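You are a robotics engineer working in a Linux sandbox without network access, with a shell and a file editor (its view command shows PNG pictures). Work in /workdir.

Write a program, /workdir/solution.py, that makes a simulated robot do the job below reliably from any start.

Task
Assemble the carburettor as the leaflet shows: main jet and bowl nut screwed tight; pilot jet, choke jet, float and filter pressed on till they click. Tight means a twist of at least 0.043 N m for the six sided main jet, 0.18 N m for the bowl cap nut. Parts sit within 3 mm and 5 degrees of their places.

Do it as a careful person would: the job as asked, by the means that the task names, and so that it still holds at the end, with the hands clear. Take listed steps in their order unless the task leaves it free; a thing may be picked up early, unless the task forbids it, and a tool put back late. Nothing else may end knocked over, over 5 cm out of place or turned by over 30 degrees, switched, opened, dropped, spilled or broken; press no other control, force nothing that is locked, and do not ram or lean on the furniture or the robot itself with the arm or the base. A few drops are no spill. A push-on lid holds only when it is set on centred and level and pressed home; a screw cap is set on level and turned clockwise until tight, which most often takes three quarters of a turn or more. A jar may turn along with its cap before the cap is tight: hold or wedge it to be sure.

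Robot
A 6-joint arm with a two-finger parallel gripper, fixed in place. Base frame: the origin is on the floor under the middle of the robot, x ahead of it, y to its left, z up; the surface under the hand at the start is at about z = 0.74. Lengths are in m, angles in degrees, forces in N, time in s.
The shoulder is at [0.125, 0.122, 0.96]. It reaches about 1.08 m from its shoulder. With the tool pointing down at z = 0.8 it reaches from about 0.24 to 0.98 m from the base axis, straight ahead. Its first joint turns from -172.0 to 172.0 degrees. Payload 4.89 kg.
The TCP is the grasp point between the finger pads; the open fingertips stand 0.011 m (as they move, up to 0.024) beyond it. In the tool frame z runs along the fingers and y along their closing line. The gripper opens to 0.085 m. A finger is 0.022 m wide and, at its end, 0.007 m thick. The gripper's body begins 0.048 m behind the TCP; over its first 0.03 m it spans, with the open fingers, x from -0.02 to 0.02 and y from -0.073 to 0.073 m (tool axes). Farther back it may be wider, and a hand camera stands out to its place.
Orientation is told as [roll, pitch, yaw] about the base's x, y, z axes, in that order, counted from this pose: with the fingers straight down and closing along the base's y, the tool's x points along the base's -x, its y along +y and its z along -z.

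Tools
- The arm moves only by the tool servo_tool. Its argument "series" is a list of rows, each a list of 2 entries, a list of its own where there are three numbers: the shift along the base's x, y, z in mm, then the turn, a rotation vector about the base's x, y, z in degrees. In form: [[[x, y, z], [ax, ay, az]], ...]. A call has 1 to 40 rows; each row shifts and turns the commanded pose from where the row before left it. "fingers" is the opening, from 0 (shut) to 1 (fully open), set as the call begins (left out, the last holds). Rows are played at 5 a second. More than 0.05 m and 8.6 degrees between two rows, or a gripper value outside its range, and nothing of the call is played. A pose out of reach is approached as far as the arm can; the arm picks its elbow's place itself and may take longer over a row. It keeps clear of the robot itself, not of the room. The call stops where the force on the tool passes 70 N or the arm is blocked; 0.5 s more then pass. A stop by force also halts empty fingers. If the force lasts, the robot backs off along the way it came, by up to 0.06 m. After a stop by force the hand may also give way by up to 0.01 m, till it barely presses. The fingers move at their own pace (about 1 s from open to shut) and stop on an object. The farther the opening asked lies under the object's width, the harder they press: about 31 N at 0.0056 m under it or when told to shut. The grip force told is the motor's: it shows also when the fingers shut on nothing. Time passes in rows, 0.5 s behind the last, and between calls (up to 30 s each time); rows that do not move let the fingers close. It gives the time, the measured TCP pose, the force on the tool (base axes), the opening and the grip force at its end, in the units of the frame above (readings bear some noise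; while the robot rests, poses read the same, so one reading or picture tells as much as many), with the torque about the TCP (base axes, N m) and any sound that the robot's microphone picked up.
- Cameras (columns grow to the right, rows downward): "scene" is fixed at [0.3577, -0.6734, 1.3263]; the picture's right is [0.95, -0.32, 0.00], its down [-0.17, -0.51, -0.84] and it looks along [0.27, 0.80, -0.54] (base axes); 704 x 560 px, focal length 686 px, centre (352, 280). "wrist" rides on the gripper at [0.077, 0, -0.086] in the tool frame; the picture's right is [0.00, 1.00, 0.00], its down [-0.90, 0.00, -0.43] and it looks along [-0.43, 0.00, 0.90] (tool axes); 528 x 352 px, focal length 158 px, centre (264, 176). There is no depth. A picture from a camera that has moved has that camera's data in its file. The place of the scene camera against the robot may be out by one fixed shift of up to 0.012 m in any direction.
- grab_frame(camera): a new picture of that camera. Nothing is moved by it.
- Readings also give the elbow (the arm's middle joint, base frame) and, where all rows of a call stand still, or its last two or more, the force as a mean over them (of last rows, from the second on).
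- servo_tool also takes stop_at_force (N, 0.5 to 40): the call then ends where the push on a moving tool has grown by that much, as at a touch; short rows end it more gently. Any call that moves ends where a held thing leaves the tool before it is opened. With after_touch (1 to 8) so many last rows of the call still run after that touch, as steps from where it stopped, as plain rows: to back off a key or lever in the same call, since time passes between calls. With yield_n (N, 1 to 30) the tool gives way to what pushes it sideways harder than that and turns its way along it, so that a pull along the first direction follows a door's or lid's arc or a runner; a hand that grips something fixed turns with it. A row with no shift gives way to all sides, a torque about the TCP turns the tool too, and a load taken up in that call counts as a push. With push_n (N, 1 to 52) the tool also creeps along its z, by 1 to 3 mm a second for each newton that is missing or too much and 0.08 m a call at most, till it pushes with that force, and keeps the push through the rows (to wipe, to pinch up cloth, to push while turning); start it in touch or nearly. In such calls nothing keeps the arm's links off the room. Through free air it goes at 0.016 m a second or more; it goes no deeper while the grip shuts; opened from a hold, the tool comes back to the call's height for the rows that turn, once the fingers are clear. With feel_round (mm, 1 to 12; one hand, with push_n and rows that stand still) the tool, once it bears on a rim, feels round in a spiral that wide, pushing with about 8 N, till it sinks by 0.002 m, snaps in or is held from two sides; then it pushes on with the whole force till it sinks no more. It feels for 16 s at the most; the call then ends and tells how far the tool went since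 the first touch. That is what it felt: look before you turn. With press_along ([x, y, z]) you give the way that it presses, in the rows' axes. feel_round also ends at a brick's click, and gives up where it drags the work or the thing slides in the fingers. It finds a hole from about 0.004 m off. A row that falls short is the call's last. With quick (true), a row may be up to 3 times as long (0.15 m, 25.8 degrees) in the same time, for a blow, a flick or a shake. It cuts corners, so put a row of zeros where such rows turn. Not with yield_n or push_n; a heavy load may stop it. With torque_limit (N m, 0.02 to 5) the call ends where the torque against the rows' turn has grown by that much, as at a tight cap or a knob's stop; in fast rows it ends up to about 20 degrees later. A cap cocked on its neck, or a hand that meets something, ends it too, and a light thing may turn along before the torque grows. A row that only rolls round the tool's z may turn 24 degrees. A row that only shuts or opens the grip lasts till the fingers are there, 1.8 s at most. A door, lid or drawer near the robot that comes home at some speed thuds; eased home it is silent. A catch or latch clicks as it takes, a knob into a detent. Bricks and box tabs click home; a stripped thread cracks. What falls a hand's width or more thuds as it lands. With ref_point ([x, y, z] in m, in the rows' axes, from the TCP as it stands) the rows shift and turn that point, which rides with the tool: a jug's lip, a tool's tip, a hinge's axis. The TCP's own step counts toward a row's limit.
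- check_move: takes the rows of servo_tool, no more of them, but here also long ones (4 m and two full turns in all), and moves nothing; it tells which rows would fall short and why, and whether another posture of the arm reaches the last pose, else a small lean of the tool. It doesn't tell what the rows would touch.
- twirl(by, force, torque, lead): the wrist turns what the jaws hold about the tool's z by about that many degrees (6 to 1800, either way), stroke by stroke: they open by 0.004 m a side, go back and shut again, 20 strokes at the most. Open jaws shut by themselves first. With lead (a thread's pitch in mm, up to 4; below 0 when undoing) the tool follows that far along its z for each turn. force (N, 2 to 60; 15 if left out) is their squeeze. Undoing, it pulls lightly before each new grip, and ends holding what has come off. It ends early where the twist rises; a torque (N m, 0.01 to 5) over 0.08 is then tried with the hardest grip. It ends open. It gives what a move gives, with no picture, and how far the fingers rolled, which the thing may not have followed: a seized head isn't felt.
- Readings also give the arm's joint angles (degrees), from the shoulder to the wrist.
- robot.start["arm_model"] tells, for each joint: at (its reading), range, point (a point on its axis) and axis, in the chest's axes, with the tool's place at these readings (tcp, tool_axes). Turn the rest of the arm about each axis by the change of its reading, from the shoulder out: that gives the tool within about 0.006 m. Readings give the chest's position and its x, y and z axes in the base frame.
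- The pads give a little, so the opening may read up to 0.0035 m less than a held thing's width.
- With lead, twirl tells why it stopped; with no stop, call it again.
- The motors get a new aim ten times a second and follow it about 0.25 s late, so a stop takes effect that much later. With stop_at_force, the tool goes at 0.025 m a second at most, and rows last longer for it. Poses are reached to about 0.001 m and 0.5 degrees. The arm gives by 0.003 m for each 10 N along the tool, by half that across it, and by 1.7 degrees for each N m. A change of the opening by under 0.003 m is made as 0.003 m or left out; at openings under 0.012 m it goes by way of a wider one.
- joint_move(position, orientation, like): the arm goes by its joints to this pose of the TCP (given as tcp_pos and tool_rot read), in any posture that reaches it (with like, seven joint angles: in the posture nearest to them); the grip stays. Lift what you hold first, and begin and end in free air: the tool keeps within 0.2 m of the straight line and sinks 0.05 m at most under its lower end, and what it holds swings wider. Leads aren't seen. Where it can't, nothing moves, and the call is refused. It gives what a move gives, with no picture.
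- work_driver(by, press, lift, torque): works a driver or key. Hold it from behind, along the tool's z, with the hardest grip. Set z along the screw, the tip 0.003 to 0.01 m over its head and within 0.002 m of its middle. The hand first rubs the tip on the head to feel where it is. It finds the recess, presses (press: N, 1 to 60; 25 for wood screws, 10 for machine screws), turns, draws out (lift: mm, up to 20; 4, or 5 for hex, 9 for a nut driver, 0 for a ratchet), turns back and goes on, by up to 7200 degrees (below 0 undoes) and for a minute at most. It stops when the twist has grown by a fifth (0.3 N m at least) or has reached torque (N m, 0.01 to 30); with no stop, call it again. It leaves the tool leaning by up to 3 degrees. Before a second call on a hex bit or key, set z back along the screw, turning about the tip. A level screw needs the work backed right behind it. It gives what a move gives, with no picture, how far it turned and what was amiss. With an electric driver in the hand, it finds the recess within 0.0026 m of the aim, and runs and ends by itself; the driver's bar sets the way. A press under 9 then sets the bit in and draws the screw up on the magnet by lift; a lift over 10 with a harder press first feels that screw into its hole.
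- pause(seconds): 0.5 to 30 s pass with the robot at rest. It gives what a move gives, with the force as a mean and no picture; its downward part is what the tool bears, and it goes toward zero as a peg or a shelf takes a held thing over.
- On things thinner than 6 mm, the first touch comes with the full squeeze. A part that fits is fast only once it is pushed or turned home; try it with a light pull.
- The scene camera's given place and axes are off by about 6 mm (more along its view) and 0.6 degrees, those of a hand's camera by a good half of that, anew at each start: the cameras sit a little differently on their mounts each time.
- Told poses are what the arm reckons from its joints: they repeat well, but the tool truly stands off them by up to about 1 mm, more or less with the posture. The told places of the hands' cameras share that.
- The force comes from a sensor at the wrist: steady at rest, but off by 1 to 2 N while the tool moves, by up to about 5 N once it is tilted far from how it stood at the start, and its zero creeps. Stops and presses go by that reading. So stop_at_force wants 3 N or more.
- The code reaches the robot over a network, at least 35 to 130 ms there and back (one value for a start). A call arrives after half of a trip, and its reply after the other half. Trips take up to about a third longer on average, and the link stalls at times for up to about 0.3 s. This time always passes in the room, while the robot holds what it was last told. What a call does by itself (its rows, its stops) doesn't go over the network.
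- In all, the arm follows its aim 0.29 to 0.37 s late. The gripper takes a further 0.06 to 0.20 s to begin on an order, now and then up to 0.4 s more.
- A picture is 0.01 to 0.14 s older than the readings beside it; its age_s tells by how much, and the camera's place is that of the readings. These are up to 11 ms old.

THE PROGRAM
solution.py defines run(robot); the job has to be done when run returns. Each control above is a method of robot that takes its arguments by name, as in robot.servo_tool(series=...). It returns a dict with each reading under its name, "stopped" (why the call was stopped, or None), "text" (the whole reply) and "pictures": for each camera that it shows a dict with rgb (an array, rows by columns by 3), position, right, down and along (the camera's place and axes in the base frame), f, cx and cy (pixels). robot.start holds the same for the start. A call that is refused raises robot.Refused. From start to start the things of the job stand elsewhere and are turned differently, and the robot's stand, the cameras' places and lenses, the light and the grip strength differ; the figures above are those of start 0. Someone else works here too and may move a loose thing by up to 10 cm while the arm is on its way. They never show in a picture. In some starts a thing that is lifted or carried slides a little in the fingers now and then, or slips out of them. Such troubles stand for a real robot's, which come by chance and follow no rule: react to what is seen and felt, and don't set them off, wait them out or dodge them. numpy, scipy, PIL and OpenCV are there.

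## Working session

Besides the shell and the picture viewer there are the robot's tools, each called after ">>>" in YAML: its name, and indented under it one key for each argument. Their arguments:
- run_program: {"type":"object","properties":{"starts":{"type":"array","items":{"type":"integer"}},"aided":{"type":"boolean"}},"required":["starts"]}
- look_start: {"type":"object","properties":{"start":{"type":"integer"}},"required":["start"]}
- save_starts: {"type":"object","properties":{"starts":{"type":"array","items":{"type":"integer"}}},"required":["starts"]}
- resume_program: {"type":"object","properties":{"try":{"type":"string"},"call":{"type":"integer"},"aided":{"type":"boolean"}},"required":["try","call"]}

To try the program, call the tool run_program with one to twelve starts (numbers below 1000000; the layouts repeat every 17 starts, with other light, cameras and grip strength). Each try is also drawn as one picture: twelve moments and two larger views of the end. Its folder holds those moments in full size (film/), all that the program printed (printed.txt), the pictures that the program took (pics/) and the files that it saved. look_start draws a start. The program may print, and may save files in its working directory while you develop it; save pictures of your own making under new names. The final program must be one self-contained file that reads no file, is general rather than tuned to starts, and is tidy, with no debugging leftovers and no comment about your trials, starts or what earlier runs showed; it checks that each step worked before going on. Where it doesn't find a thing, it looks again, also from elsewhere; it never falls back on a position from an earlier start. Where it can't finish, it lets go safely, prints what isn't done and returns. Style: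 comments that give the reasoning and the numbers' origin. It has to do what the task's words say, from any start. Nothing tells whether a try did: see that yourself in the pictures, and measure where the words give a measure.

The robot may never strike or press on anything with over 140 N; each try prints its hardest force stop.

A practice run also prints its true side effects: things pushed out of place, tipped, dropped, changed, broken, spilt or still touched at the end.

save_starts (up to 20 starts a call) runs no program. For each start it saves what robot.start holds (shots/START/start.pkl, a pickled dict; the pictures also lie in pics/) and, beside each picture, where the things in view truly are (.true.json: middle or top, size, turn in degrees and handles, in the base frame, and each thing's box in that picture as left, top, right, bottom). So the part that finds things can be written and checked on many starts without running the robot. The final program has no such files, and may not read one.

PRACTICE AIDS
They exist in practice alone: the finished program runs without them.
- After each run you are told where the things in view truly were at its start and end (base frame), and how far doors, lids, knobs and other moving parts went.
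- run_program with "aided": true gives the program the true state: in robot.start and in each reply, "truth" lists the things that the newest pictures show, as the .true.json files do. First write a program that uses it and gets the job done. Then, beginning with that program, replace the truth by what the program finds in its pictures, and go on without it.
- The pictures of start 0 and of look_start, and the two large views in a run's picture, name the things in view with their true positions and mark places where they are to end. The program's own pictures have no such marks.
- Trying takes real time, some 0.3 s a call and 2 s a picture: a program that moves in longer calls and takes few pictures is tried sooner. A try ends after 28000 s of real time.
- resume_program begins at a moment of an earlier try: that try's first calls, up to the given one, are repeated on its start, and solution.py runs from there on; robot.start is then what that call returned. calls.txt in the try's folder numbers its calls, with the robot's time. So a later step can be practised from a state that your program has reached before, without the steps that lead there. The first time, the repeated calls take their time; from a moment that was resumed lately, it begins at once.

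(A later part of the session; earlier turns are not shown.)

```bash
cd /workdir && cat src/e_vision.py
```

```text
# ---------------------------------------------------------------------------
# Pictures.
# ---------------------------------------------------------------------------

def ramp(x, a, b):
    return np.clip((x - a) / (b - a), 0, 1)


def colour_maps(rgb):
    """For each colour name, how much each pixel looks like it (0 to 1).

    Hues are taken as ratios, so that shadows don't count. Grey, black and white are
    told from the blue bench by its own colour nearby, which lamps wash out in places.
    """
    r, g, b = cv2.GaussianBlur(rgb.astype(np.float32), (0, 0), 0.6).transpose(2, 0, 1)
    total = r + g + b + 20
    warm, green = (r - b) / total, (g - (r + b) / 2) / total
    bench = ramp(warm, -0.055, -0.085) * ramp(np.abs(green), 0.05, 0.035) * ramp(total, 80, 140)
    # Grey metal in the shade is bluish too, but half as much as the bench, by ratio and by difference.
    if (bench > 0.5).any():
        bench *= np.maximum(*(ramp(x / np.median(x[bench > 0.5]), 0.5, 0.7) for x in (warm, r - b)))

    def on_bench(values):
        sums = np.dstack([values * bench, bench])
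        small = cv2.resize(sums, None, fx=0.25, fy=0.25, interpolation=cv2.INTER_AREA)
        small = cv2.GaussianBlur(small, (0, 0), 2.5) + 0.02 * small.mean((0, 1)) + 1e-6
        return cv2.resize(small[..., 0] / small[..., 1], rgb.shape[1::-1])

    other = ramp(warm / np.minimum(on_bench(warm), -0.07), 0.75, 0.45)
    light = total / on_bench(total)
    hue = np.degrees(np.arctan2(green + 0.003, warm + 0.04))
    plain = ramp(np.hypot(warm + 0.02, 1.5 * green), 0.11, 0.07)
    yellow = ramp(warm, -0.01, 0.06) * ramp(hue, 2, 7) * ramp(hue, 65, 45)
    brown = ramp(warm, 0.0, 0.06) * ramp(hue, -17, -12) * ramp(hue, 7, 2)
    glare = ramp(np.minimum(r, b), 215, 245)
    # Under a lamp the red channel clips first, which turns orange into pale yellow.
    clipped = ramp(r, 215, 240) * ramp(warm, 0.0, 0.06) * ramp(hue, -20, -14) * ramp(hue, 30, 22)
    # Polished steel mirrors the bench, so it often shows only as a streak darker or lighter than it.
    streak = ramp(np.abs(np.log(total / (3.1 * cv2.medianBlur((total / 3.1).astype(np.uint8), 15)))), 0.06, 0.2)
    return {'bench': 1 - other,
            'red': ramp(warm, 0.02, 0.1) * ramp(hue, -11, -16),
            'pink': ramp((r - g) / total, -0.025, 0.025),   # a red speck, blurred into the bench
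            'orange': np.maximum(ramp(warm, 0.03, 0.13) * ramp(hue, -20, -14) * ramp(hue, 8, 3)
                                 * ramp(light, 0.7, 1.0), clipped),
            'wood': brown * ramp(light, 1.4, 1.1),
            'pine': np.maximum(ramp(warm, 0.05, 0.12) * ramp(hue, -6, -1) * ramp(light, 0.8, 1.1),
                               ramp(r, 215, 240) * ramp(warm, -0.02, 0.02) * ramp(hue, -6, -1)),
            'brass': np.maximum(yellow, 0.7 * glare),
            'cream': np.maximum(yellow * ramp(light, 0.5, 0.9), glare),
            'green': ramp(green, 0.03, 0.08) * ramp(hue, 45, 65),
            'grey': other * plain * ramp(light, 0.25, 0.45),
            'steel': np.maximum(other * plain, streak * np.maximum(1 - other, plain)),
            'white': other * plain * ramp(light, 0.8, 1.1),
            'black': np.maximum(other * plain * ramp(light, 1.0, 0.7), ramp(light, 0.45, 0.3)),
            'any': other}


def fill(canvas, pixels, value):
    hull = cv2.convexHull(np.round(np.clip(pixels, -1e4, 1e4) * 16).astype(np.int32))
    cv2.fillConvexPoly(canvas, hull, value, shift=4)


class Camera:
    """What is learnt of a camera: how it truly sits against its told place."""

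    def __init__(self):
        self.correction = np.eye(4)


class View:
    """One picture. `hand` is (tool pose, opening) for the wrist camera, whose view the fingers cut."""

    def __init__(self, picture, camera, hand=None):
        self.camera, self.hand = camera, hand
        self.told = shift(*np.array(picture['position']) * 1000)
        axes = np.column_stack([picture['right'], picture['down'], picture['along']])
        self.told[:3, :3] = Rotation.from_matrix(axes).as_matrix()
        self.f, self.centre = picture['f'], np.array([picture['cx'], picture['cy']]) - 0.5
        self.rgb = np.asarray(picture['rgb'])
        self.size = np.array(self.rgb.shape[1::-1])
        self.colours = {name: (m * 255).astype(np.uint8) for name, m in colour_maps(self.rgb).items()}
        self.open = np.ones(self.rgb.shape[:2], np.uint8)
        if hand:
            tool, opening = hand
            for limits in hand_boxes(opening)[:8]:
                corners = apply(inv(self.pose) @ tool, box(*limits[:6]))
                corners[:, 2] = np.maximum(corners[:, 2], 5)
                fill(self.open, self.pixels(corners), 0)

    @property
    def pose(self):
        return self.told @ self.camera.correction

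    @property
    def eye(self):
        return self.pose[:3, 3]

    def pixels(self, local):
        return self.centre + self.f * local[..., :2] / local[..., 2:]

    def on_plane(self, pixels, z):
        """The points at height z that show at these pixels."""
        rays = np.c_[(pixels - self.centre) / self.f, np.ones(len(pixels))] @ self.pose[:3, :3].T
        return self.eye + rays * (z - self.eye[2]) / np.minimum(rays[:, 2:], -1e-3)

    def lookup(self, image, points):
        """The image's values where the points show; 0 outside the picture and behind the fingers."""
        local = apply(inv(self.pose), points)
        uv = self.pixels(local).round()
        inside = (local[:, 2] > 20) & (uv >= 0).all(1) & (uv < self.size).all(1)
        u, v = (uv * inside[:, None]).astype(int).T
        return image[v, u] * inside * self.open[v, u]

    def grain(self, point):
        """Millimetres a pixel at this point."""
        ray = point - self.eye
        return np.maximum(ray @ self.pose[:3, 2], 0.4 * norm(ray)) ** 1.5 / norm(ray) ** 0.5 / self.f

    def sees(self, point):
        return bool(self.lookup(self.open, point[None])[0])


def hidden(points, eye, others):
    """Which points are hidden from the eye by one of the other things, [(shape, pose), ...]."""
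    out = np.zeros(len(points), bool)
    middle = points.mean(0)
    reach = norm(points - middle).max()
    for shape, pose in others:
        centre = apply(pose, shape.middle)
        along = np.clip((centre - middle) @ (eye - middle) / norm(eye - middle) ** 2, 0, 1)
        if norm(middle + along * (eye - middle) - centre) < reach + shape.radius:
            out |= shape.hides(apply(inv(pose), points), apply(inv(pose), eye))
    return out


def unclaimed(view, colour, others, on_boards=True):
    """The pixels where none of the other things could be taken for this colour, or hides it."""
    clear, tops = np.ones((2, *view.open.shape), np.uint8)
    for shape, pose in others:
        local = apply(inv(view.pose) @ pose, shape.corners)
        local[:, 2] = np.maximum(local[:, 2], 5)
        pixels = view.pixels(local)
        for (own, corners), span in zip(shape.solids, shape.spans):
            # A part still shows where it lies on the red plate or a board. Their shaded sides look grey.
            if own != colour and own in ('red', 'wood') and np.ptp(corners, axis=0)[:2].min() > 30:
                if colour in ('steel', 'grey', 'black'):
                    fill(tops, pixels[span], 0)
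                    fill(tops, pixels[span][corners[:, 2] == corners[:, 2].max()], int(on_boards))
            elif own != 'wood' or colour not in ('red', 'orange'):
                fill(clear, pixels[span], 0)
    return cv2.erode(clear * tops, np.ones((5, 5)))


class Patch:
    """The piece of a picture round a thing, redrawn as if the camera looked straight at it."""

    HALF = 30   # pixels; the thing's radius takes 22 of them

    def __init__(self, view, shape, pose, slide=0.0, others=()):
        self.shape, self.eye = shape, view.eye
        self.middle = apply(pose, shape.middle)
        ahead = (self.middle - self.eye) / norm(self.middle - self.eye)
        right = np.cross(view.pose[:3, 1], ahead)
        right /= norm(right)
        self.axes = np.column_stack([right, np.cross(ahead, right), ahead])
        scale = (shape.radius + 1) / 22
        self.f = norm(self.middle - self.eye) / scale
        self.slide = int(slide / scale)
        half = self.HALF + self.slide
        grid = np.dstack([*np.mgrid[-half:half + 1, -half:half + 1][::-1], np.full((2 * half + 1,) * 2, self.f)])
        rays = grid @ self.axes.T
        local = rays @ view.pose[:3, :3]
        local[..., 2] = np.maximum(local[..., 2], 1e-3)
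        uv = view.pixels(local).astype(np.float32)
        self.open = cv2.remap(view.open, uv, None, cv2.INTER_NEAREST).astype(np.float32)
        # Only what stands higher than the thing can hide it.
        top = apply(pose, shape.corners)[:, 2].max()
        taller = [(s, p) for s, p in others if apply(p, s.corners)[:, 2].max() > top + 1]
        if taller and top < self.eye[2] - 20:
            few = cv2.resize(rays, (24, 24)).reshape(-1, 3)
            points = self.eye + few * (top - self.eye[2]) / np.minimum(few[:, 2:], -0.05 * self.f)
            shown = ~hidden(points, self.eye, taller).reshape(24, 24)
            self.open *= cv2.resize(shown.astype(np.float32), self.open.shape) > 0.8
        self.colours = sorted({colour for colour, _ in shape.solids})
        self.maps = [(cv2.remap(view.colours[c], uv, None, cv2.INTER_LINEAR) / np.float32(255) - 0.5) * self.open
                     for c in self.colours]
        # The rim that has to be of another colour lies just outside the picture's blur.
        blur = view.grain(self.middle) / scale
        self.inner, self.outer = (cv2.getStructuringElement(cv2.MORPH_ELLIPSE, (2 * int(r) + 1,) * 2)
                                  for r in (min(0.7 * blur + 0.5, 4), min(max(2 * blur + 1.5, 3), 7)))

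    def match(self, pose):
        """Slides the thing's outline over the patch.

        Returns the best fit (1 = right colours inside and none of them round it), the share
        of the thing that shows, and the pose moved to there.
        """
        labels = np.zeros((2 * self.HALF + 1,) * 2, np.uint8)
        T = inv(pose)
        eye = apply(T, self.eye)
        local = (apply(pose, self.shape.corners) - self.eye) @ self.axes
        uv = self.HALF + self.f * local[:, :2] / np.maximum(local[:, 2:], 1)
        for k in self.shape.back_to_front(eye):
            fill(labels, uv[self.shape.spans[k]], 1 + self.colours.index(self.shape.solids[k][0]))
        body = (labels > 0).astype(np.uint8)
        outside = 1 - cv2.dilate(body, self.inner)
        score, weights = 0.0, 0.0
        for k, colour_map in enumerate(self.maps):
            inside = (labels == k + 1).astype(np.uint8)
            rim = cv2.dilate(inside, self.outer) * outside
            weight = np.sqrt(inside.sum())
            if weight:
                mask = inside / inside.sum() - rim / rim.sum() if rim.any() else 2 * inside / inside.sum()
                score = score + weight * cv2.matchTemplate(colour_map, mask.astype(np.float32), cv2.TM_CCORR)
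                weights += weight
        if not weights:
            return 0.0, 0.0, pose
        v, u = np.unravel_index(score.argmax(), score.shape)
        around = cv2.dilate(body, self.outer)
        shown = (self.open[v:v + len(body), u:u + len(body)] * around).sum() / around.sum()
        ray = self.axes @ (u - self.slide, v - self.slide, self.f)
        moved = self.eye + ray * (self.middle[2] - self.eye[2]) / min(ray[2], -1e-3) - self.middle
        return score[v, u] / weights / max(shown, 0.5), shown, shift(*moved * (self.slide > 0)) @ pose


def find_edges(rgb, pixels, normals, density, reach):
    """For each pixel: how far along its normal the picture's edge lies, and a weight for that.

    The whole outline is first slid, by up to `reach` pixels, to where it meets the most edges;
    each pixel then takes the edge nearest to there, which keeps it off neighbouring edges.
    """
    image = cv2.GaussianBlur(rgb.astype(np.float32), (0, 0), 0.5)
    steps = np.arange(-reach - 3, reach + 3.01, 0.5)
    profile = 0
    for sideways in (-0.7, 0, 0.7):
        start = pixels + sideways * normals[:, ::-1] * (1, -1)
        at = (start[:, None] + steps[:, None] * normals[:, None]).astype(np.float32)
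        profile = profile + cv2.remap(image, at, None, cv2.INTER_CUBIC, borderMode=cv2.BORDER_REPLICATE) / 3
    slope = norm(profile[:, 2:] - profile[:, :-2])
    a, b, c = slope[:, :-2], slope[:, 1:-1], slope[:, 2:]
    steps, each = steps[2:-2], np.arange(len(pixels))
    slides = np.mgrid[-reach:reach + 0.1:0.5, -reach:reach + 0.1:0.5].reshape(2, -1).T
    slides = slides[norm(slides) <= reach]
    met = np.sqrt(b)[each, np.round(2 * (slides @ normals.T - steps[0])).astype(int)] @ density
    common = normals @ slides[(met * (1 - 0.05 * (norm(slides) / max(reach, 1)) ** 2)).argmax()]
    width = 0.8 + 0.15 * reach
    merit = (b >= a) * (b > c) * np.sqrt(b) * np.exp(-0.5 * ((steps - common[:, None]) / width) ** 2)
    best = each, merit.argmax(1)
    a, b, c = a[best], b[best], c[best]
    offset = steps[best[1]] + np.clip(0.25 * (a - c) / np.minimum(a - 2 * b + c, -1e-6), -0.5, 0.5)
    return offset, density * ramp(b, 4, 20) * (merit[best] > 0.1) / (1 + ((offset - common) / (width - 0.45)) ** 2)


def edge_errors(view, camera_pose, shape, pose, reach, others):
    """Edge points of the thing, the picture's offsets from them (px), their weights and gradients."""
    eye = camera_pose[:3, 3]
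    index = shape.seen_edges(apply(inv(pose), eye))
    points = apply(pose, shape.points[index])
    keep = view.lookup(cv2.erode(view.open, np.ones((5, 5)), borderValue=0), points) > 0
    if keep.any():
        keep[keep] = ~hidden(points[keep], eye, others)
    if keep.sum() < 6:
        return None
    index, points = index[keep], points[keep]
    local = apply(inv(camera_pose), points)
    uv = view.pixels(local)
    run = view.pixels(local + 0.1 * shape.tangents[index] @ (inv(camera_pose) @ pose)[:3, :3].T) - uv
    normals = run[:, ::-1] * (1, -1) / np.maximum(norm(run), 1e-6)[:, None]
    # Samples that crowd into one pixel tell no more than one does.
    density = np.minimum(norm(run) * 10 * shape.spacing, 1)
    offset, weight = find_edges(view.rgb, uv, normals, density, reach)
    gradient = np.c_[normals, -(normals * local[:, :2]).sum(1) / local[:, 2]] * view.f / local[:, 2:]
    return points, local, offset, weight, gradient, density


def likeness(views, shape, pose, others=()):
    """How well the pictures show the thing at this pose, from 0 to 1: by its colours, and by
    the share of its edges that are where they should be. Near and whole views count most.
    None where no view shows it."""
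    total = weights = 0.0
    for view in views:
        found = edge_errors(view, view.pose, shape, pose, 0, others)
        if found is not None:
            colours, shown, _ = Patch(view, shape, pose, others=others).match(pose)
            weight = max(shown - 0.3, 0) / view.grain(apply(pose, shape.middle)) ** 2
            score = 0.55 * colours + 0.45 * found[3].sum() / found[5].sum()
            # Any dark corner of another thing would pass for the needle.
            if shape is SHAPES['needle']:
                near = [(s, p) for s, p in others if norm(apply(p, s.middle) - pose[:3, 3]) < s.radius + 60]
                score *= 0.4 + 0.6 * view.lookup(unclaimed(view, 'steel', near), found[0]).mean()
            total += weight * score
            weights += weight
    return total / weights if weights > 0 else None


def refine(views, shape, pose, freedom, reaches=(2, 1, 0, 0), others=(), frame=None, calibrate=False):
    """Moves the thing till its edges lie on those of the pictures (Gauss-Newton).

    `freedom` tells how far it may be off: along and about the axes of `frame` (the base's
    by default), in mm and degrees. Each view may be off by 0.3 mm, as the arm's told poses are.
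    With `calibrate`, the place of the views' camera on its mount is fitted too.
    """
    axes = (np.eye(4) if frame is None else frame)[:3, :3]
    spread = np.r_[freedom, np.repeat([4.0, 0.5], 3) if calibrate else np.zeros(6),
                   np.tile(np.repeat([0.3, 0.05], 3), len(views))]
    stiffness = 1 / np.maximum(spread, 1e-4) ** 2
    moved = np.zeros(len(spread))
    for reach in reaches:
        A, b = np.diag(stiffness), -stiffness * moved
        middle = apply(pose, shape.middle)
        for k, view in enumerate(views):
            own = slice(12 + 6 * k, 18 + 6 * k)
            camera_pose = view.pose @ twist(moved[own])
            found = edge_errors(view, camera_pose, shape, pose, reach, others)
            if found is None:
                continue
            points, local, offset, weight, gradient, _ = found
            push = gradient @ camera_pose[:3, :3].T
            J = np.zeros((len(points), len(spread)))
            J[:, :6] = np.c_[push @ axes, np.radians(np.cross(points - middle, push)) @ axes]
            J[:, 6:12] = J[:, own] = -np.c_[gradient, np.radians(np.cross(local, gradient))]
            weight = weight / 0.5 ** 2
            A += J.T @ (J * weight[:, None])
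            b += J.T @ (offset * weight)
        step = np.linalg.solve(A, b)
        moved += step
        pose = shift(*middle + axes @ step[:3]) @ turn(*axes @ step[3:6]) @ shift(*-middle) @ pose
        if calibrate:
            views[0].camera.correction = views[0].camera.correction @ twist(step[6:12])
    return pose
```

```bash
cd /workdir && cat src/f_find.py
```

```text
# ---------------------------------------------------------------------------
# Finding things.
# ---------------------------------------------------------------------------

# In the leaflet's order.
PARTS = ('choke jet', 'pilot jet', 'needle', 'tube', 'main jet', 'float', 'gasket', 'bowl', 'washer', 'nut', 'filter')


def underside(name, pose):
    return apply(pose, SHAPES[name].corners)[:, 2].min()


def resting(name, x=0.0, y=0.0):
    """The thing turned about x and y, with its middle over the origin and its lowest point at z = 0."""
    T = turn(x=x, y=y)
    return shift(*-apply(T, SHAPES[name].middle)[:2], -underside(name, T)) @ T


# The ways that a thing can rest, the usual one first: (turn about x, turn about y, the yaw after
# which it looks the same again, 0 for a round thing). A lying part has its x up.
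LYING, UPRIGHT, ON_HEAD = (0, -90, 360), (0, 0, 0), (180, 0, 0)
RESTS = {name: [(resting(name, x, y), period) for x, y, period in ways] for name, ways in {
    'body': [(0, 0, 360)], 'jet block': [(0, 0, 180)], 'ribbed board': [(0, 0, 180)], 'peg block': [(0, 0, 90)],
    'fuse block': [(0, 0, 180)], 'gasket': [(0, 0, 180)], 'washer': [UPRIGHT],
    'choke jet': [LYING, UPRIGHT, ON_HEAD], 'pilot jet': [LYING, UPRIGHT, ON_HEAD],
    'main jet': [LYING, (0, 0, 60), (180, 0, 60)], 'filter': [LYING, UPRIGHT],
    'needle': [UPRIGHT, LYING, ON_HEAD], 'tube': [UPRIGHT, (0, -85.4, 360), ON_HEAD],
    'float': [(0, 0, 360), (90, 0, 360), (180, 0, 360), (0, 90, 360), (0, -90, 360)],
    'bowl': [(0, 0, 180), (90, 0, 360), (0, 90, 360), (180, 0, 180)],
    'nut': [(0, 0, 60), LYING, (180, 0, 60)]}.items()}

# The steps in which a part that isn't round looks the same when turned about its axis.
SAME_AFTER = {'main jet': 60, 'nut': 60, 'float': 360, 'gasket': 180, 'bowl': 180}

# The colour that gives a thing away, the radius of that blot, and its height over the table.
BLOTS = {'body': ('red', 55, 6), 'jet block': ('wood', 55, 10), 'ribbed board': ('wood', 30, 10),
         'peg block': ('wood', 25, 10), 'fuse block': ('pine', 55, 16), 'choke jet': ('green', 6, 5),
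         'pilot jet': ('brass', 6, 4), 'main jet': ('brass', 6, 5), 'filter': ('cream', 13, 11),
         'needle': ('steel', 4, 10), 'tube': ('brass', 8, 16), 'float': ('black', 20, 10),
         'gasket': ('orange', 45, 15), 'bowl': ('grey', 32, 20), 'washer': ('red', 14, 18), 'nut': ('brass', 13, 12)}
SET_OUT_AT = {'gasket': [14], 'washer': [17]}


def inside(outline, points):
    """How far the points lie within an outline that is given by its half planes."""
    return -(points[:, :2] @ outline[:, :2].T + outline[:, 2]).max(1)


def plan_of(views, colour, points, others, bench=None, on_boards=False):
    """How much of a colour the views show at these points. Where they disagree, it counts less."""
    values, weights = [], []
    for view in views:
        weight = view.lookup(unclaimed(view, colour, others, on_boards), points) / view.grain(points) ** 2
        value = view.lookup(view.colours[colour], points) / 255
        if bench is not None:
            table, outline = bench
            behind = view.eye + (points - view.eye) * (view.eye[2] - table) / (view.eye[2] - points[:, 2:])
            weight *= inside(outline, behind) > 5
        values.append(value)
        weights.append(weight)
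    values, weights = np.array(values), np.array(weights)
    share = weights / np.maximum(weights.sum(0), 1e-9)
    mean = (share * values).sum(0)
    doubt = np.sqrt((share * (values - mean) ** 2).sum(0))
    return np.maximum(mean - 0.4 * doubt, 0) * (1 - 0.5 * share.max(0) ** 3)


def find_bench(views, body):
    """The bench's height and the half planes of its outline: the rectangle round the largest blue area."""
    x, y = np.mgrid[-400:400:4, -600:600:4]
    points = apply(body, np.c_[x.ravel(), y.ravel(), np.zeros(x.size)])
    blue = plan_of(views, 'bench', points, [(SHAPES['body'], body)]).reshape(x.shape) > 0.45
    labels, _ = ndimage.label(ndimage.binary_opening(blue, iterations=2))
    largest = labels.ravel() == 1 + np.bincount(labels.ravel())[1:].argmax()
    corners = cv2.boxPoints(cv2.minAreaRect(points[largest, :2].astype(np.float32)))
    return body[2, 3], ConvexHull(corners).equations


def blots(views, name, centre, reach, others, bench, count, on_boards):
    """The places within reach of the centre (which lies on the table) where the thing's colour stands out."""
    if not views:
        return []
    colour, radius, height = BLOTS[name]
    step = max(radius / 4, 1.5)
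    n = int(reach / step) + 8
    grid = np.dstack([*np.mgrid[-n:n + 1, -n:n + 1] * step, np.full((2 * n + 1,) * 2, height)])
    points = centre + grid.reshape(-1, 3)
    wanted = norm(grid[..., :2]).ravel() < reach + 2 * radius
    if bench is not None:
        wanted &= inside(bench[1], points) > 0
    for shape, pose in others:
        if shape is SHAPES['leaflet']:
            x, y, _ = apply(inv(pose), points).T
            wanted &= (x < -4) | (np.abs(y) > 225)
    plan = np.zeros(grid.shape[:2])
    plan.flat[wanted] = plan_of(views, colour, points[wanted], others, bench, on_boards)
    size = radius / step
    merit = cv2.GaussianBlur(plan, (0, 0), 0.55 * size) - cv2.GaussianBlur(plan, (0, 0), 1.5 * size)
    if bench is None:
        # The floor and the furniture have all kinds of colours, but no bench round them.
        blue = plan_of(views, 'bench', points, others).reshape(plan.shape)
        merit *= ramp(cv2.GaussianBlur(blue, (0, 0), 1.5 * size), 0.03, 0.2)
    merit *= (merit == ndimage.maximum_filter(merit, int(3 * size) + 1)) & (norm(grid[..., :2]) < reach)
    order = np.argsort(-merit.ravel())[:count]
    return list(points[order[merit.flat[order] > max(0.004, 0.15 * merit.max())]])


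def best_views(views, point, radius, others, count=4):
    """The views that show a thing of this radius at this point, the sharpest and most whole first."""
    rim = point + rod(radius + 3, 0, 0, sides=8)[:8]

    def blur(view):
        shown = (view.lookup(view.open, rim) > 0) & ~hidden(rim, view.eye, others)
        return view.grain(point) / (0.05 + shown.mean() ** 2)

    views = [view for view in views if view.sees(point) and not hidden(point[None], view.eye, others)[0]]
    return sorted(views, key=blur)[:count]


def levels(name, point, table, others, margin):
    """The heights on which a thing within a margin of this point may rest: the table, the red
    plate, boards and their ribs."""
    tops = [(table, -np.inf)]
    for shape, pose in others if name in PARTS else ():
        local = apply(inv(pose), point)[:2]
        for colour, corners in shape.solids if shape is not SHAPES['washer'] else ():
            beyond = np.maximum(corners.min(0)[:2] - local, local - corners.max(0)[:2]).max()
            if colour in ('red', 'wood') and beyond < margin:
                tops.append((table + corners[:, 2].max(), beyond))
    lowest = max(top for top, beyond in tops if beyond < -margin)
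    # The gasket and the washer are set out on ribs, which may not be known yet.
    return {top for top, _ in tops if top >= lowest} | {table + h for h in SET_OUT_AT.get(name, ())}


def find(views, name, centre, reach, others=(), bench=None, count=6, fallen=False):
    """Candidates for a thing, [(likeness, pose), ...], the likeliest first.

    One that has `fallen` may rest in any way and on anything; otherwise it is as things are set out.
    """
    shape, table, found = SHAPES[name], centre[2], []
    places = blots(views, name, centre, reach, others, bench, count, False)
    if fallen:
        places += [blot for blot in blots(views, name, centre, reach, others, bench, count, True)
                   if all(norm(blot - place) > 0.5 * shape.radius for place in places)]
    for blot in places:
        for level in levels(name, blot, table, others, 0.4 * shape.radius + 5):
            near = best_views(views, np.r_[blot[:2], max(blot[2], level + 4)], shape.radius, others)
            for rest, period in RESTS[name][:None if fallen else 1] if near else ():
                poses = [shift(*blot[:2], level) @ turn(z=yaw) @ rest for yaw in np.arange(0, max(period, 1), 15)]
                patches = [Patch(view, shape, poses[0], 0.8 * shape.radius, others) for view in near[:2]]
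                matches = [max((p.match(pose) for p in patches), key=lambda m: m[0] * m[1]) for pose in poses]
                scores = np.array([score * shown for score, shown, _ in matches])
                # The outline tells a hexagon's yaw badly, so its edges are tried from every start.
                peak = (scores >= np.roll(scores, 1)) & (scores >= np.roll(scores, -1)) | (period == 60)
                slack = round(np.clip(0.2 * shape.radius / near[0].grain(blot), 2, 6))
                for k in np.argsort(-scores * peak)[:min(peak.sum(), 3)]:
                    pose = refine(near, shape, matches[k][2], (4, 4, 0, 0, 0, 10), (slack, 2, 1, 0), others)
                    if level in levels(name, apply(pose, shape.middle), table, others, 0.3 * shape.radius + 1):
                        found.append((likeness(near, shape, pose, others) or 0.0, pose))
    return sorted(found, key=lambda f: -f[0])


def polish(views, name, pose, others):
    """Tries the fit from a few other yaws: a frame's inner and outer edges can trap it."""
    shape = SHAPES[name]
    found = [(likeness(views, shape, pose, others) or 0.0, pose)]
    middle = apply(pose, shape.middle)
    for yaw in (-9, -6, -3, 0, 3, 6, 9) if name in SAME_AFTER or abs(pose[2, 2]) < 0.5 else ():
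        start = shift(*middle) @ turn(z=yaw) @ shift(*-middle) @ pose
        start = Patch(views[0], shape, start, 6, others).match(start)[2]
        start = refine(views, shape, start, (3, 3, 0, 0, 0, 4), (2, 1, 0, 0), others)
        found.append((likeness(views, shape, start, others) or 0.0, start))
    return max(found, key=lambda f: f[0])


def leaning(views, name, starts, table, others):
    """The best fit with the height and lean set free, as (likeness, pose): a fallen part may lean on something.

    The fit is nudged every way from each start, and then twice more from the best two.
    """
    shape, found = SHAPES[name], [(0.0, starts[0])]
    nudges = ([(turn(*14 * turn(z=angle)[:3, 0]), 0.15 * shape.radius) for angle in range(0, 360, 60)]
              + [(turn(z=angle), 0) for angle in (-20, 20)] + [(np.eye(4), height) for height in (0, -4, 4)])
    for _ in range(3):
        for start in starts:
            middle = apply(start, shape.middle)
            ray = views[0].eye - middle
            for nudge, height in nudges:
                pose = shift(*middle + ray * height / ray[2]) @ nudge @ shift(*-middle) @ start
                pose = refine(views, shape, pose, (4, 4, 4, 12, 12, 8), (4, 3, 2, 1, 0), others)
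                skin = apply(pose, SKINS[name])
                # It has to touch something, though a board that it fell on may have been jolted.
                gap = min(other.distances(apply(inv(T), skin)).min() for other, T in others)
                amiss = max(abs(gap) - 1.5, 0) + 2 * max(table - 1.5 - skin[:, 2].min(), 0)
                found.append(((likeness(views, shape, pose, others) or 0.0) - 0.02 * amiss, pose))
        found.sort(key=lambda f: -f[0])
        starts = [pose for _, pose in found[:2]]
    return found[0]


def right_way_up(views, pose):
    """The bowl has the same outline either way up. Open side up, it's darker inside than at its rim."""
    top = 31 * (pose[2, 2] > 0)
    sides = np.array([(s, t) for s in (-1, 1) for t in np.linspace(-0.7, 0.7, 8)])
    sides = np.vstack([sides, sides[:, ::-1]])
    rim, within = (apply(pose, np.c_[sides * (29.1 - d, 33.2 - d), np.full(len(sides), top)]) for d in (1.4, 6))
    rim, within = (np.hstack([view.lookup(view.rgb.sum(2), points) for view in views]) for points in (rim, within))
    shown = (rim > 0) & (within > 0)
    log('  rim', np.median(within[shown] / rim[shown]))  # DEV
    if abs(pose[2, 2]) > 0.8 and shown.any() and (np.median(within[shown] / rim[shown]) < 0.85) == (top > 0):
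        return pose @ shift(z=31) @ turn(x=180)
    return pose


def find_leaflets(views, body):
    """Poses of the leaflets behind the body: a 420 mm lower edge, with white behind it and bench before it."""
    step = 3.0
    x, y = np.mgrid[-40:360:step, -1000:600:step]
    points = apply(body, np.c_[x.ravel(), y.ravel(), np.zeros(x.size)])
    white, bench = (plan_of(views, c, points, [(SHAPES['body'], body)]) for c in ('white', 'bench'))
    plan = (white - bench).reshape(x.shape).astype(np.float32)
    dx, dy = np.mgrid[-105:106:step, -240:241:step]
    scores, yaws = [], np.arange(-20.0, 21.0)
    for yaw in yaws:
        u, v = np.tensordot(turn(z=-yaw)[:2, :2], [dx, dy], 1)
        sheet = (u > 0) & (u < 12) & (np.abs(v) < 210)
        around = (u > -12) & (u < 12) & ~sheet
        scores.append(cv2.filter2D(plan, -1, (sheet / sheet.sum() - around / around.sum()).astype(np.float32)))
    scores, found = np.array(scores), []
    while scores.max() > 0.8:
        k, i, j = np.unravel_index(scores.argmax(), scores.shape)
        found.append(body @ shift(x[i, j], y[i, j]) @ turn(z=yaws[k]))
        scores[:, np.abs(y - y[i, j]) < 420] = 0
    return found
```

```bash
cd /workdir && cat src/g_world.py
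```

```text
# ---------------------------------------------------------------------------
# Looking round and getting about.
# ---------------------------------------------------------------------------

TABLE = 740.0      # as told; measured anew from the body
CONVINCING = 0.33  # a thing that is there has a likeness of 0.4 to 0.8, most others under 0.3
CLEAR = 40.0       # the hand passes over all loose things, of which the tallest is the tube (32 mm)
BOARDS = ('fuse block', 'jet block', 'peg block', 'ribbed board')
ALIKE = ('pilot jet', 'main jet')


def aimed(target, yaw, lean, distance):
    """The tool pose whose camera has the target in the middle of its picture, from this distance."""
    camera, along = np.array([77.0, 0, -86]), np.array([-0.43, 0, 0.9])
    return shift(*target) @ turn(z=yaw) @ turn(y=lean) @ DOWN @ shift(*-camera - distance * along)


class World:
    """Where the things are believed to be, and the looks and moves that keep that up to date."""

    def __init__(self, arm):
        self.arm, self.camera = arm, Camera()
        self.table, self.bench = TABLE, None
        self.poses = {}
        self.fitted = set()
        self.leads = {}        # other places where a thing may be
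        self.origins = {}      # where each part that has been in the hand was first taken
        self.first_views = []  # the bench as it was before that
        self.misses = []       # places where the fingers shut on nothing
        self.used = []         # places where a part has been laid down
        self.failed = []       # tool poses from which a part could not be taken

    @property
    def body(self):
        return self.poses['body']

    def others(self, *without):
        return [(SHAPES[name], pose) for name, pose in self.poses.items() if name not in without]

    def room(self, *without):
        poses = {name: T for name, T in self.poses.items() if name not in without}
        return Room(self.arm, self.table, poses, self.failed)

    def foot(self, name, pose=None):
        """The point of the table under a thing's middle."""
        return np.r_[apply(self.poses[name] if pose is None else pose, SHAPES[name].middle)[:2], self.table]

    def free_spots(self, name, near):
        """Points of the bench round the body with room for a part, the roomiest and nearest first."""
        x, y = np.mgrid[-200:61:20, -320:321:20]
        spots = apply(self.body, np.c_[x.ravel(), y.ravel(), np.zeros(x.size)])
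        clutter = np.vstack([apply(T, SKINS[n])[:, :2] for n, T in self.poses.items() if n != name])
        gap = np.minimum(cKDTree(clutter).query(spots[:, :2])[0], inside(self.bench[1], spots) - 25)
        gap -= SHAPES[name].radius
        merit, found = np.minimum(gap, 50) - 0.04 * norm(spots - near), []
        merit -= 10 * sum(norm(spots - spot) < 30 for spot in self.used)
        for k in np.argsort(-merit):
            if gap[k] > 8 and all(norm(spots[k] - spot) > 45 for spot in found):
                found.append(spots[k])
        return found[:6]

    def look(self):
        picture = self.arm.robot.grab_frame(camera='wrist')['pictures']['wrist']
        return View(picture, self.camera, (self.arm.pose, self.arm.width))

    def ways(self, start, end):
        """Lists of corners from one pose to another, the most direct and lowest first."""
        def lifted(T, height):
            poses = (raised(T, z) for z in np.linspace(max(height - T[2, 3], 0), 0, 8))
            return next((U for U in poses if self.arm.posture(U)[2] < 0.97), T)

        middle = shift(*(start + end)[:3, 3] / 2) @ turn(z=heading(end[:3, 3])) @ DOWN
        upright = shift(*end[:3, 3]) @ turn(z=lean_and_yaw(end)[1]) @ DOWN
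        back = shift(*-150 * self.body[:3, 0])
        for between in ([], [middle], [upright], [back @ middle, back @ end], [back @ start, back @ upright]):
            for height in (0, 60, 90, 130, 170, 220, 280, 340):
                yield [lifted(T, self.table + height) for T in (start, *between, end)]

    def travel(self, goal, load=None):
        """Up, across and down to the goal, no higher than it takes to keep 8 mm from everything.

        Nearer than that, the hand goes slowly and stops at a touch. With a load, it goes at 0.12 m
        a second: a part that slips out then falls near by.
        """
        arm, room = self.arm, Room(self.arm, self.table + CLEAR - 12, self.poses)
        opening = arm.opening, arm.width
        above = next((T for T in (raised(goal, z) for z in range(0, 200, 8)) if room(T, opening, load) >= 8), goal)
        for way in self.ways(arm.aim, above):
            poses = way[:1] + [T for A, B in zip(way, way[1:]) for T in arm.between(A, B, 15)]
            if all(room(T, opening, load) >= 8 for T in poses[::-1]):
                # The arm lags behind its aim, so it rests for two rows at each corner, lest that be cut.
                corners = [T for T in way if min(np.abs(T - U).max() for U in (arm.aim, above)) > 0.01]
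                step = ROW_SHIFT if load is None else 24
                if (arm.move(*[T for T in corners for _ in range(3)], above, step=step, rest=2)
                        or above[2, 3] > goal[2, 3] and arm.lower(goal[2, 3], 6, 5)):
                    raise Trouble('the hand met something on its way')
                return
        raise Trouble('there is no free way for the hand')

    def look_from(self, poses):
        """Pictures from those of the poses that leave room, raised if need be."""
        views, room = [], self.room()
        self.arm.opening = FULL_OPENING
        for pose in poses:
            for T in (raised(pose, height) for height in (0, 30, 70)):
                if room(T, FULL_OPENING) >= 10:
                    self.travel(T)
                    views.append(self.look())
                    break
        return views

    def find_body(self):
        """Finds the body, the leaflets, and how the wrist camera truly sits."""
        def best(view, centre, reach):
            # The body looks much the same from behind, but it is set up to face the robot.
            found = [(score, T) for score, T in find([view], 'body', centre, reach) if T[:2, 0] @ T[:2, 3] > 0]
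            return found[0][1] if found and found[0][0] > 0.25 else None

        def overview(T):
            # At 320 mm the fingertips pass over the leaflets, which are 265 mm tall.
            high = raised(self.arm.aim, max(self.table + 320 - self.arm.aim[2, 3], 0))
            self.arm.move(high, T @ shift(z=320) @ DOWN, rest=2)
            return self.look()

        def guesses():
            yield best(View(self.arm.robot.start['pictures']['scene'], Camera()), np.array([600, 0, TABLE]), 700)
            for swing in (0, -40, 40, -80, 80):
                place = turn(z=swing) @ shift(620, 0, TABLE)
                yield best(overview(place), place[:3, 3], 350)

        for guess in guesses():
            view = None if guess is None else overview(guess)
            body = view and best(view, guess[:3, 3], 80)
            if body is not None:
                self.poses = {'body': body}
                self.find_leaflets([view])
                # Views that differ in yaw and lean tell the camera's place apart from the body's.
                views = self.look_from(body @ aimed((0, 0, 85), yaw, lean, 190) for yaw, lean in
                                       ((-90, 0), (-60, -25), (0, 20), (0, -20), (60, -25), (90, 0)))
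                body = refine(views, SHAPES['body'], body, (4, 4, 1, 0, 0, 2), (10, 6, 3, 2, 1), calibrate=True)
                body = refine(views, SHAPES['body'], body, (2, 2, 2, 0, 0, 1), (1, 0, 0, 0), calibrate=True)
                if len(views) > 3 and likeness(views, SHAPES['body'], body) > CONVINCING:
                    self.poses['body'], self.table = body, body[2, 3]
                    return [view] + views
                self.camera.correction = np.eye(4)
        raise Trouble('the carburettor body was not found')

    def find_leaflets(self, views):
        poses = sorted(find_leaflets(views, self.body), key=lambda T: norm((T - self.body)[:3, 3]))
        self.poses.update(zip(('leaflet', 'other leaflet'), poses))

    def sweep(self, yaw=0):
        """Pictures of the whole bench from about 240 mm up: 1.5 mm a pixel, which shows the needle."""
        front = [shift(-100, y, 165) @ turn(z=yaw) for y in (300, 100, -100, -300)]
        back = [shift(60, y, 160) @ turn(y=-15) @ turn(z=yaw) for y in (-300, -100, 100, 300)]
        return self.look_from(self.body @ T @ DOWN for T in front + back)

    def survey(self):
        """Finds all things, the large ones first, as they hide and mimic the small ones."""
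        close = self.find_body()
        wide = self.sweep()
        self.find_leaflets(wide + close[:1])
        self.bench = find_bench(wide + close[:1], self.body)
        by_size = ('fuse block', 'jet block', 'bowl', 'peg block', 'gasket', 'float', 'filter', 'washer', 'nut',
                   'choke jet', 'tube', *ALIKE, 'needle')
        self.first_views = wide + close
        self.take_stock(self.first_views, by_size)
        missing = [name for name in by_size + ('ribbed board',) if name not in self.poses]
        if missing:
            self.take_stock(self.sweep(70) + wide, missing)
        # The jet block's rib hardly shows, but the washer lies on it.
        if 'jet block' in self.poses and 'washer' in self.poses:
            if apply(inv(self.poses['jet block']), self.foot('washer'))[0] < 0:
                self.poses['jet block'] = self.poses['jet block'] @ turn(z=180)

    def take_stock(self, views, names, fallen=False, centre=None, reach=480):
        """Looks for these things in the views. Notes the likeliest pose of each, and other leads."""
        centre = self.body[:3, 3] if centre is None else centre
        alike = {}
        for name in names:
            others = self.others(*names[names.index(name):], *alike)
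            found = self.weigh(name, find(views, name, centre, reach, others, self.bench, 10, fallen), others)
            self.leads[name] = []
            for score, pose in found:
                point = self.foot(name, pose)
                if score > CONVINCING - 0.07 and all(norm(point - lead) > 10 for lead in self.leads[name]):
                    self.leads[name].append(point)
            found = [candidate for candidate in found if candidate[0] > CONVINCING]
            if name in ALIKE and set(ALIKE) <= set(names):
                alike[name] = found
                if len(alike) == 2:
                    self.share_out(alike)
                    alike = {}
            elif found:
                self.poses[name] = found[0][1]
                # The gasket hides much of its board, but is set out squarely on it.
                if name == 'gasket' and self.poses[name][2, 3] > self.table + 13 and 'ribbed board' not in self.poses:
                    self.poses['ribbed board'] = raised(self.poses[name], -14)

    def weigh(self, name, found, others):
        """Marks down unlikely candidates: an untouched part that doesn't rest as parts are set out, and
        for a fallen one, whatever looked like it before it fell (such as the corner of a board)."""
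        shape, weighed = SHAPES[name], []
        for score, pose in found:
            if name not in self.origins:
                score -= 0.08 * (abs(pose[2, 2] - RESTS[name][0][0][2, 2]) > 0.5)
            elif score > 0.2 and norm(self.foot(name, pose) - self.origins[name]) > shape.radius + 8:
                before = best_views(self.first_views, apply(pose, shape.middle), shape.radius, others)
                score -= max((likeness(before, shape, pose, others) or 0) - 0.2, 0)
            weighed.append((score, pose))
        return sorted(weighed, key=lambda f: -f[0])

    def share_out(self, found):
        """The two brass jets look alike: each gets the place that suits the pair best."""
        (one, ones), (other, others) = found.items()
        pairs = [(a + b, A, B) for a, A in ones + [(0, None)] for b, B in others + [(0, None)]
                 if A is None or B is None or norm(self.foot(one, A) - self.foot(other, B)) > 8]
        _, A, B = max(pairs, key=lambda pair: pair[0])
        self.poses.update({name: T for name, T in ((one, A), (other, B)) if T is not None})

    def look_at(self, target, distances, clear=lambda eye: True):
        """Two pictures of a point, from as near as there is room and from different sides."""
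        room, views = self.room(), []
        for _ in range(2):
            swing, roll = self.arm.posture(self.arm.aim)[:2]
            rolls = sorted(range(-150, 151, 30), key=lambda r: abs(r - np.clip(roll, -100, 100)))
            for T in (aimed(target, swing - r, lean, distance)
                      for distance in distances for lean in (0, -15, 15) for r in rolls):
                eye = apply(T, (77, 0, -86))
                if (all(norm(eye - view.eye) > 0.5 * distances[0] for view in views)
                        and room.from_above(T, FULL_OPENING, 10) >= 10 and clear(eye)):
                    views += self.look_from([T])
                    break
        return views

    def look_closely(self, point, name, distances=(150, 185, 230, 290)):
        """Pictures of the place on the table where a thing is thought to be, unhidden if that can be."""
        target, others = point + (0, 0, BLOTS[name][2]), self.others(name)
        rim = target + rod(min(SHAPES[name].radius, 20), 0, 0, sides=6)[:6]
        for share in (0.1, 0.6, 1.1):
            views = self.look_at(target, distances, lambda eye: hidden(rim, eye, others).mean() < share)
            if views:
                break
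        return views

    def recognise(self, name, point, wanted):
        """Looks closely whether the part is at this place with the wanted likeness. Returns the views if it is."""
        views = self.look_closely(point, name)
        reach = SHAPES[name].radius + 12
        rivals = [n for n in ALIKE if n != name and n not in self.fitted] if name in ALIKE else []
        rivals_here = [n for n in rivals if n in self.poses and norm(self.foot(n) - point) < 7]
        others = self.others(name, *rivals_here)
        found = self.weigh(name, find(views, name, point, reach, others, self.bench, 3, True), others)
        log('  see', name, [round(float(f[0]), 2) for f in found[:4]])  # DEV
        if not found:
            return None
        score, pose = polish(views, name, found[0][1], others)
        if score < (0.62 if name in self.origins else 0.4):
            # The best candidate for each way of resting.
            starts = {tuple(T[2, :3].round(1)): T for _, T in found[::-1]}
            free_score, free = leaning(views, name, list(starts.values()), self.table, others)
            askew = max(norm(free[2, :3] - pose[2, :3]) / 0.12, abs(underside(name, free) - underside(name, pose)) / 2)
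            if askew > 1 and free_score > max(score + 0.06, 0.42):
                log('  leaning', score, free_score, free)  # DEV
                score, pose = free_score, free
        if self.weigh(name, [(score, pose)], others)[0][0] < wanted:
            return None
        if name == 'bowl':
            pose = right_way_up(views, pose)
        for rival in rivals:
            better = find(views, rival, self.foot(name, pose), 6, self.others(name, rival), self.bench, 1, True)
            log('  rival', [round(float(f[0]), 2) for f in better[:2]])  # DEV
            if better and better[0][0] > score + 0.02:
                self.poses[rival] = better[0][1]
                return None
        self.poses[name] = pose
        return views

    def locate(self, name, last_seen=None):
        """Finds a part for grasping: where it was, else round there, else anywhere on the bench.

        The wider the search has been, the less likeness is asked.
        """
        if last_seen is None and name in self.poses:
            last_seen = self.foot(name)
        for stage, wanted in enumerate((0.44, 0.42, 0.4, 0.37, CONVINCING, CONVINCING)):
            fallen = name in self.origins or stage > 3
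            if stage in (1, 2) and last_seen is not None:
                views = self.look_closely(last_seen, name, (220, 290) if stage == 1 else (290, 350))
                self.take_stock(views, [name], fallen, last_seen, 130 * stage)
            elif stage > 2:
                self.take_stock(self.sweep(70 * (stage - 4)), [name], fallen)
            leads = [self.foot(name)] if name in self.poses else []
            leads += [p for p in self.leads.pop(name, [])[:3] if all(norm(p - lead) > 10 for lead in leads)]
            for point in leads:
                self.poses.pop(name, None)
                # Where the fingers have three times shut on nothing, something else looks like it.
                if sum(norm(point - miss) < 5 for miss in self.misses) < 3:
                    views = self.recognise(name, point, wanted)
                    if views:
                        self.check_neighbours(views, name)
                        return views
        raise Lost('it was not found on the bench')

    def check_neighbours(self, views, name):
        """Someone may have moved a thing: those that these views show to be gone are looked for anew."""
        for other in [n for n in self.poses if n in PARTS + BOARDS and n != name and n not in self.fitted]:
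            shape, pose, point = SHAPES[other], self.poses[other], self.foot(other)
            near = [view for view in best_views(views, point + (0, 0, 10), shape.radius, self.others(other))
                    if view.lookup(view.open, apply(pose, shape.corners)).all()]
            if near and norm(point - self.foot(name)) < 220:
                if (likeness(near, shape, pose, self.others(other)) or 1) < 0.12:
                    log('  gone?', other)  # DEV
                    self.take_stock(views + self.look_closely(point, other, (250, 320)), [other], other in PARTS, point, 130)
```

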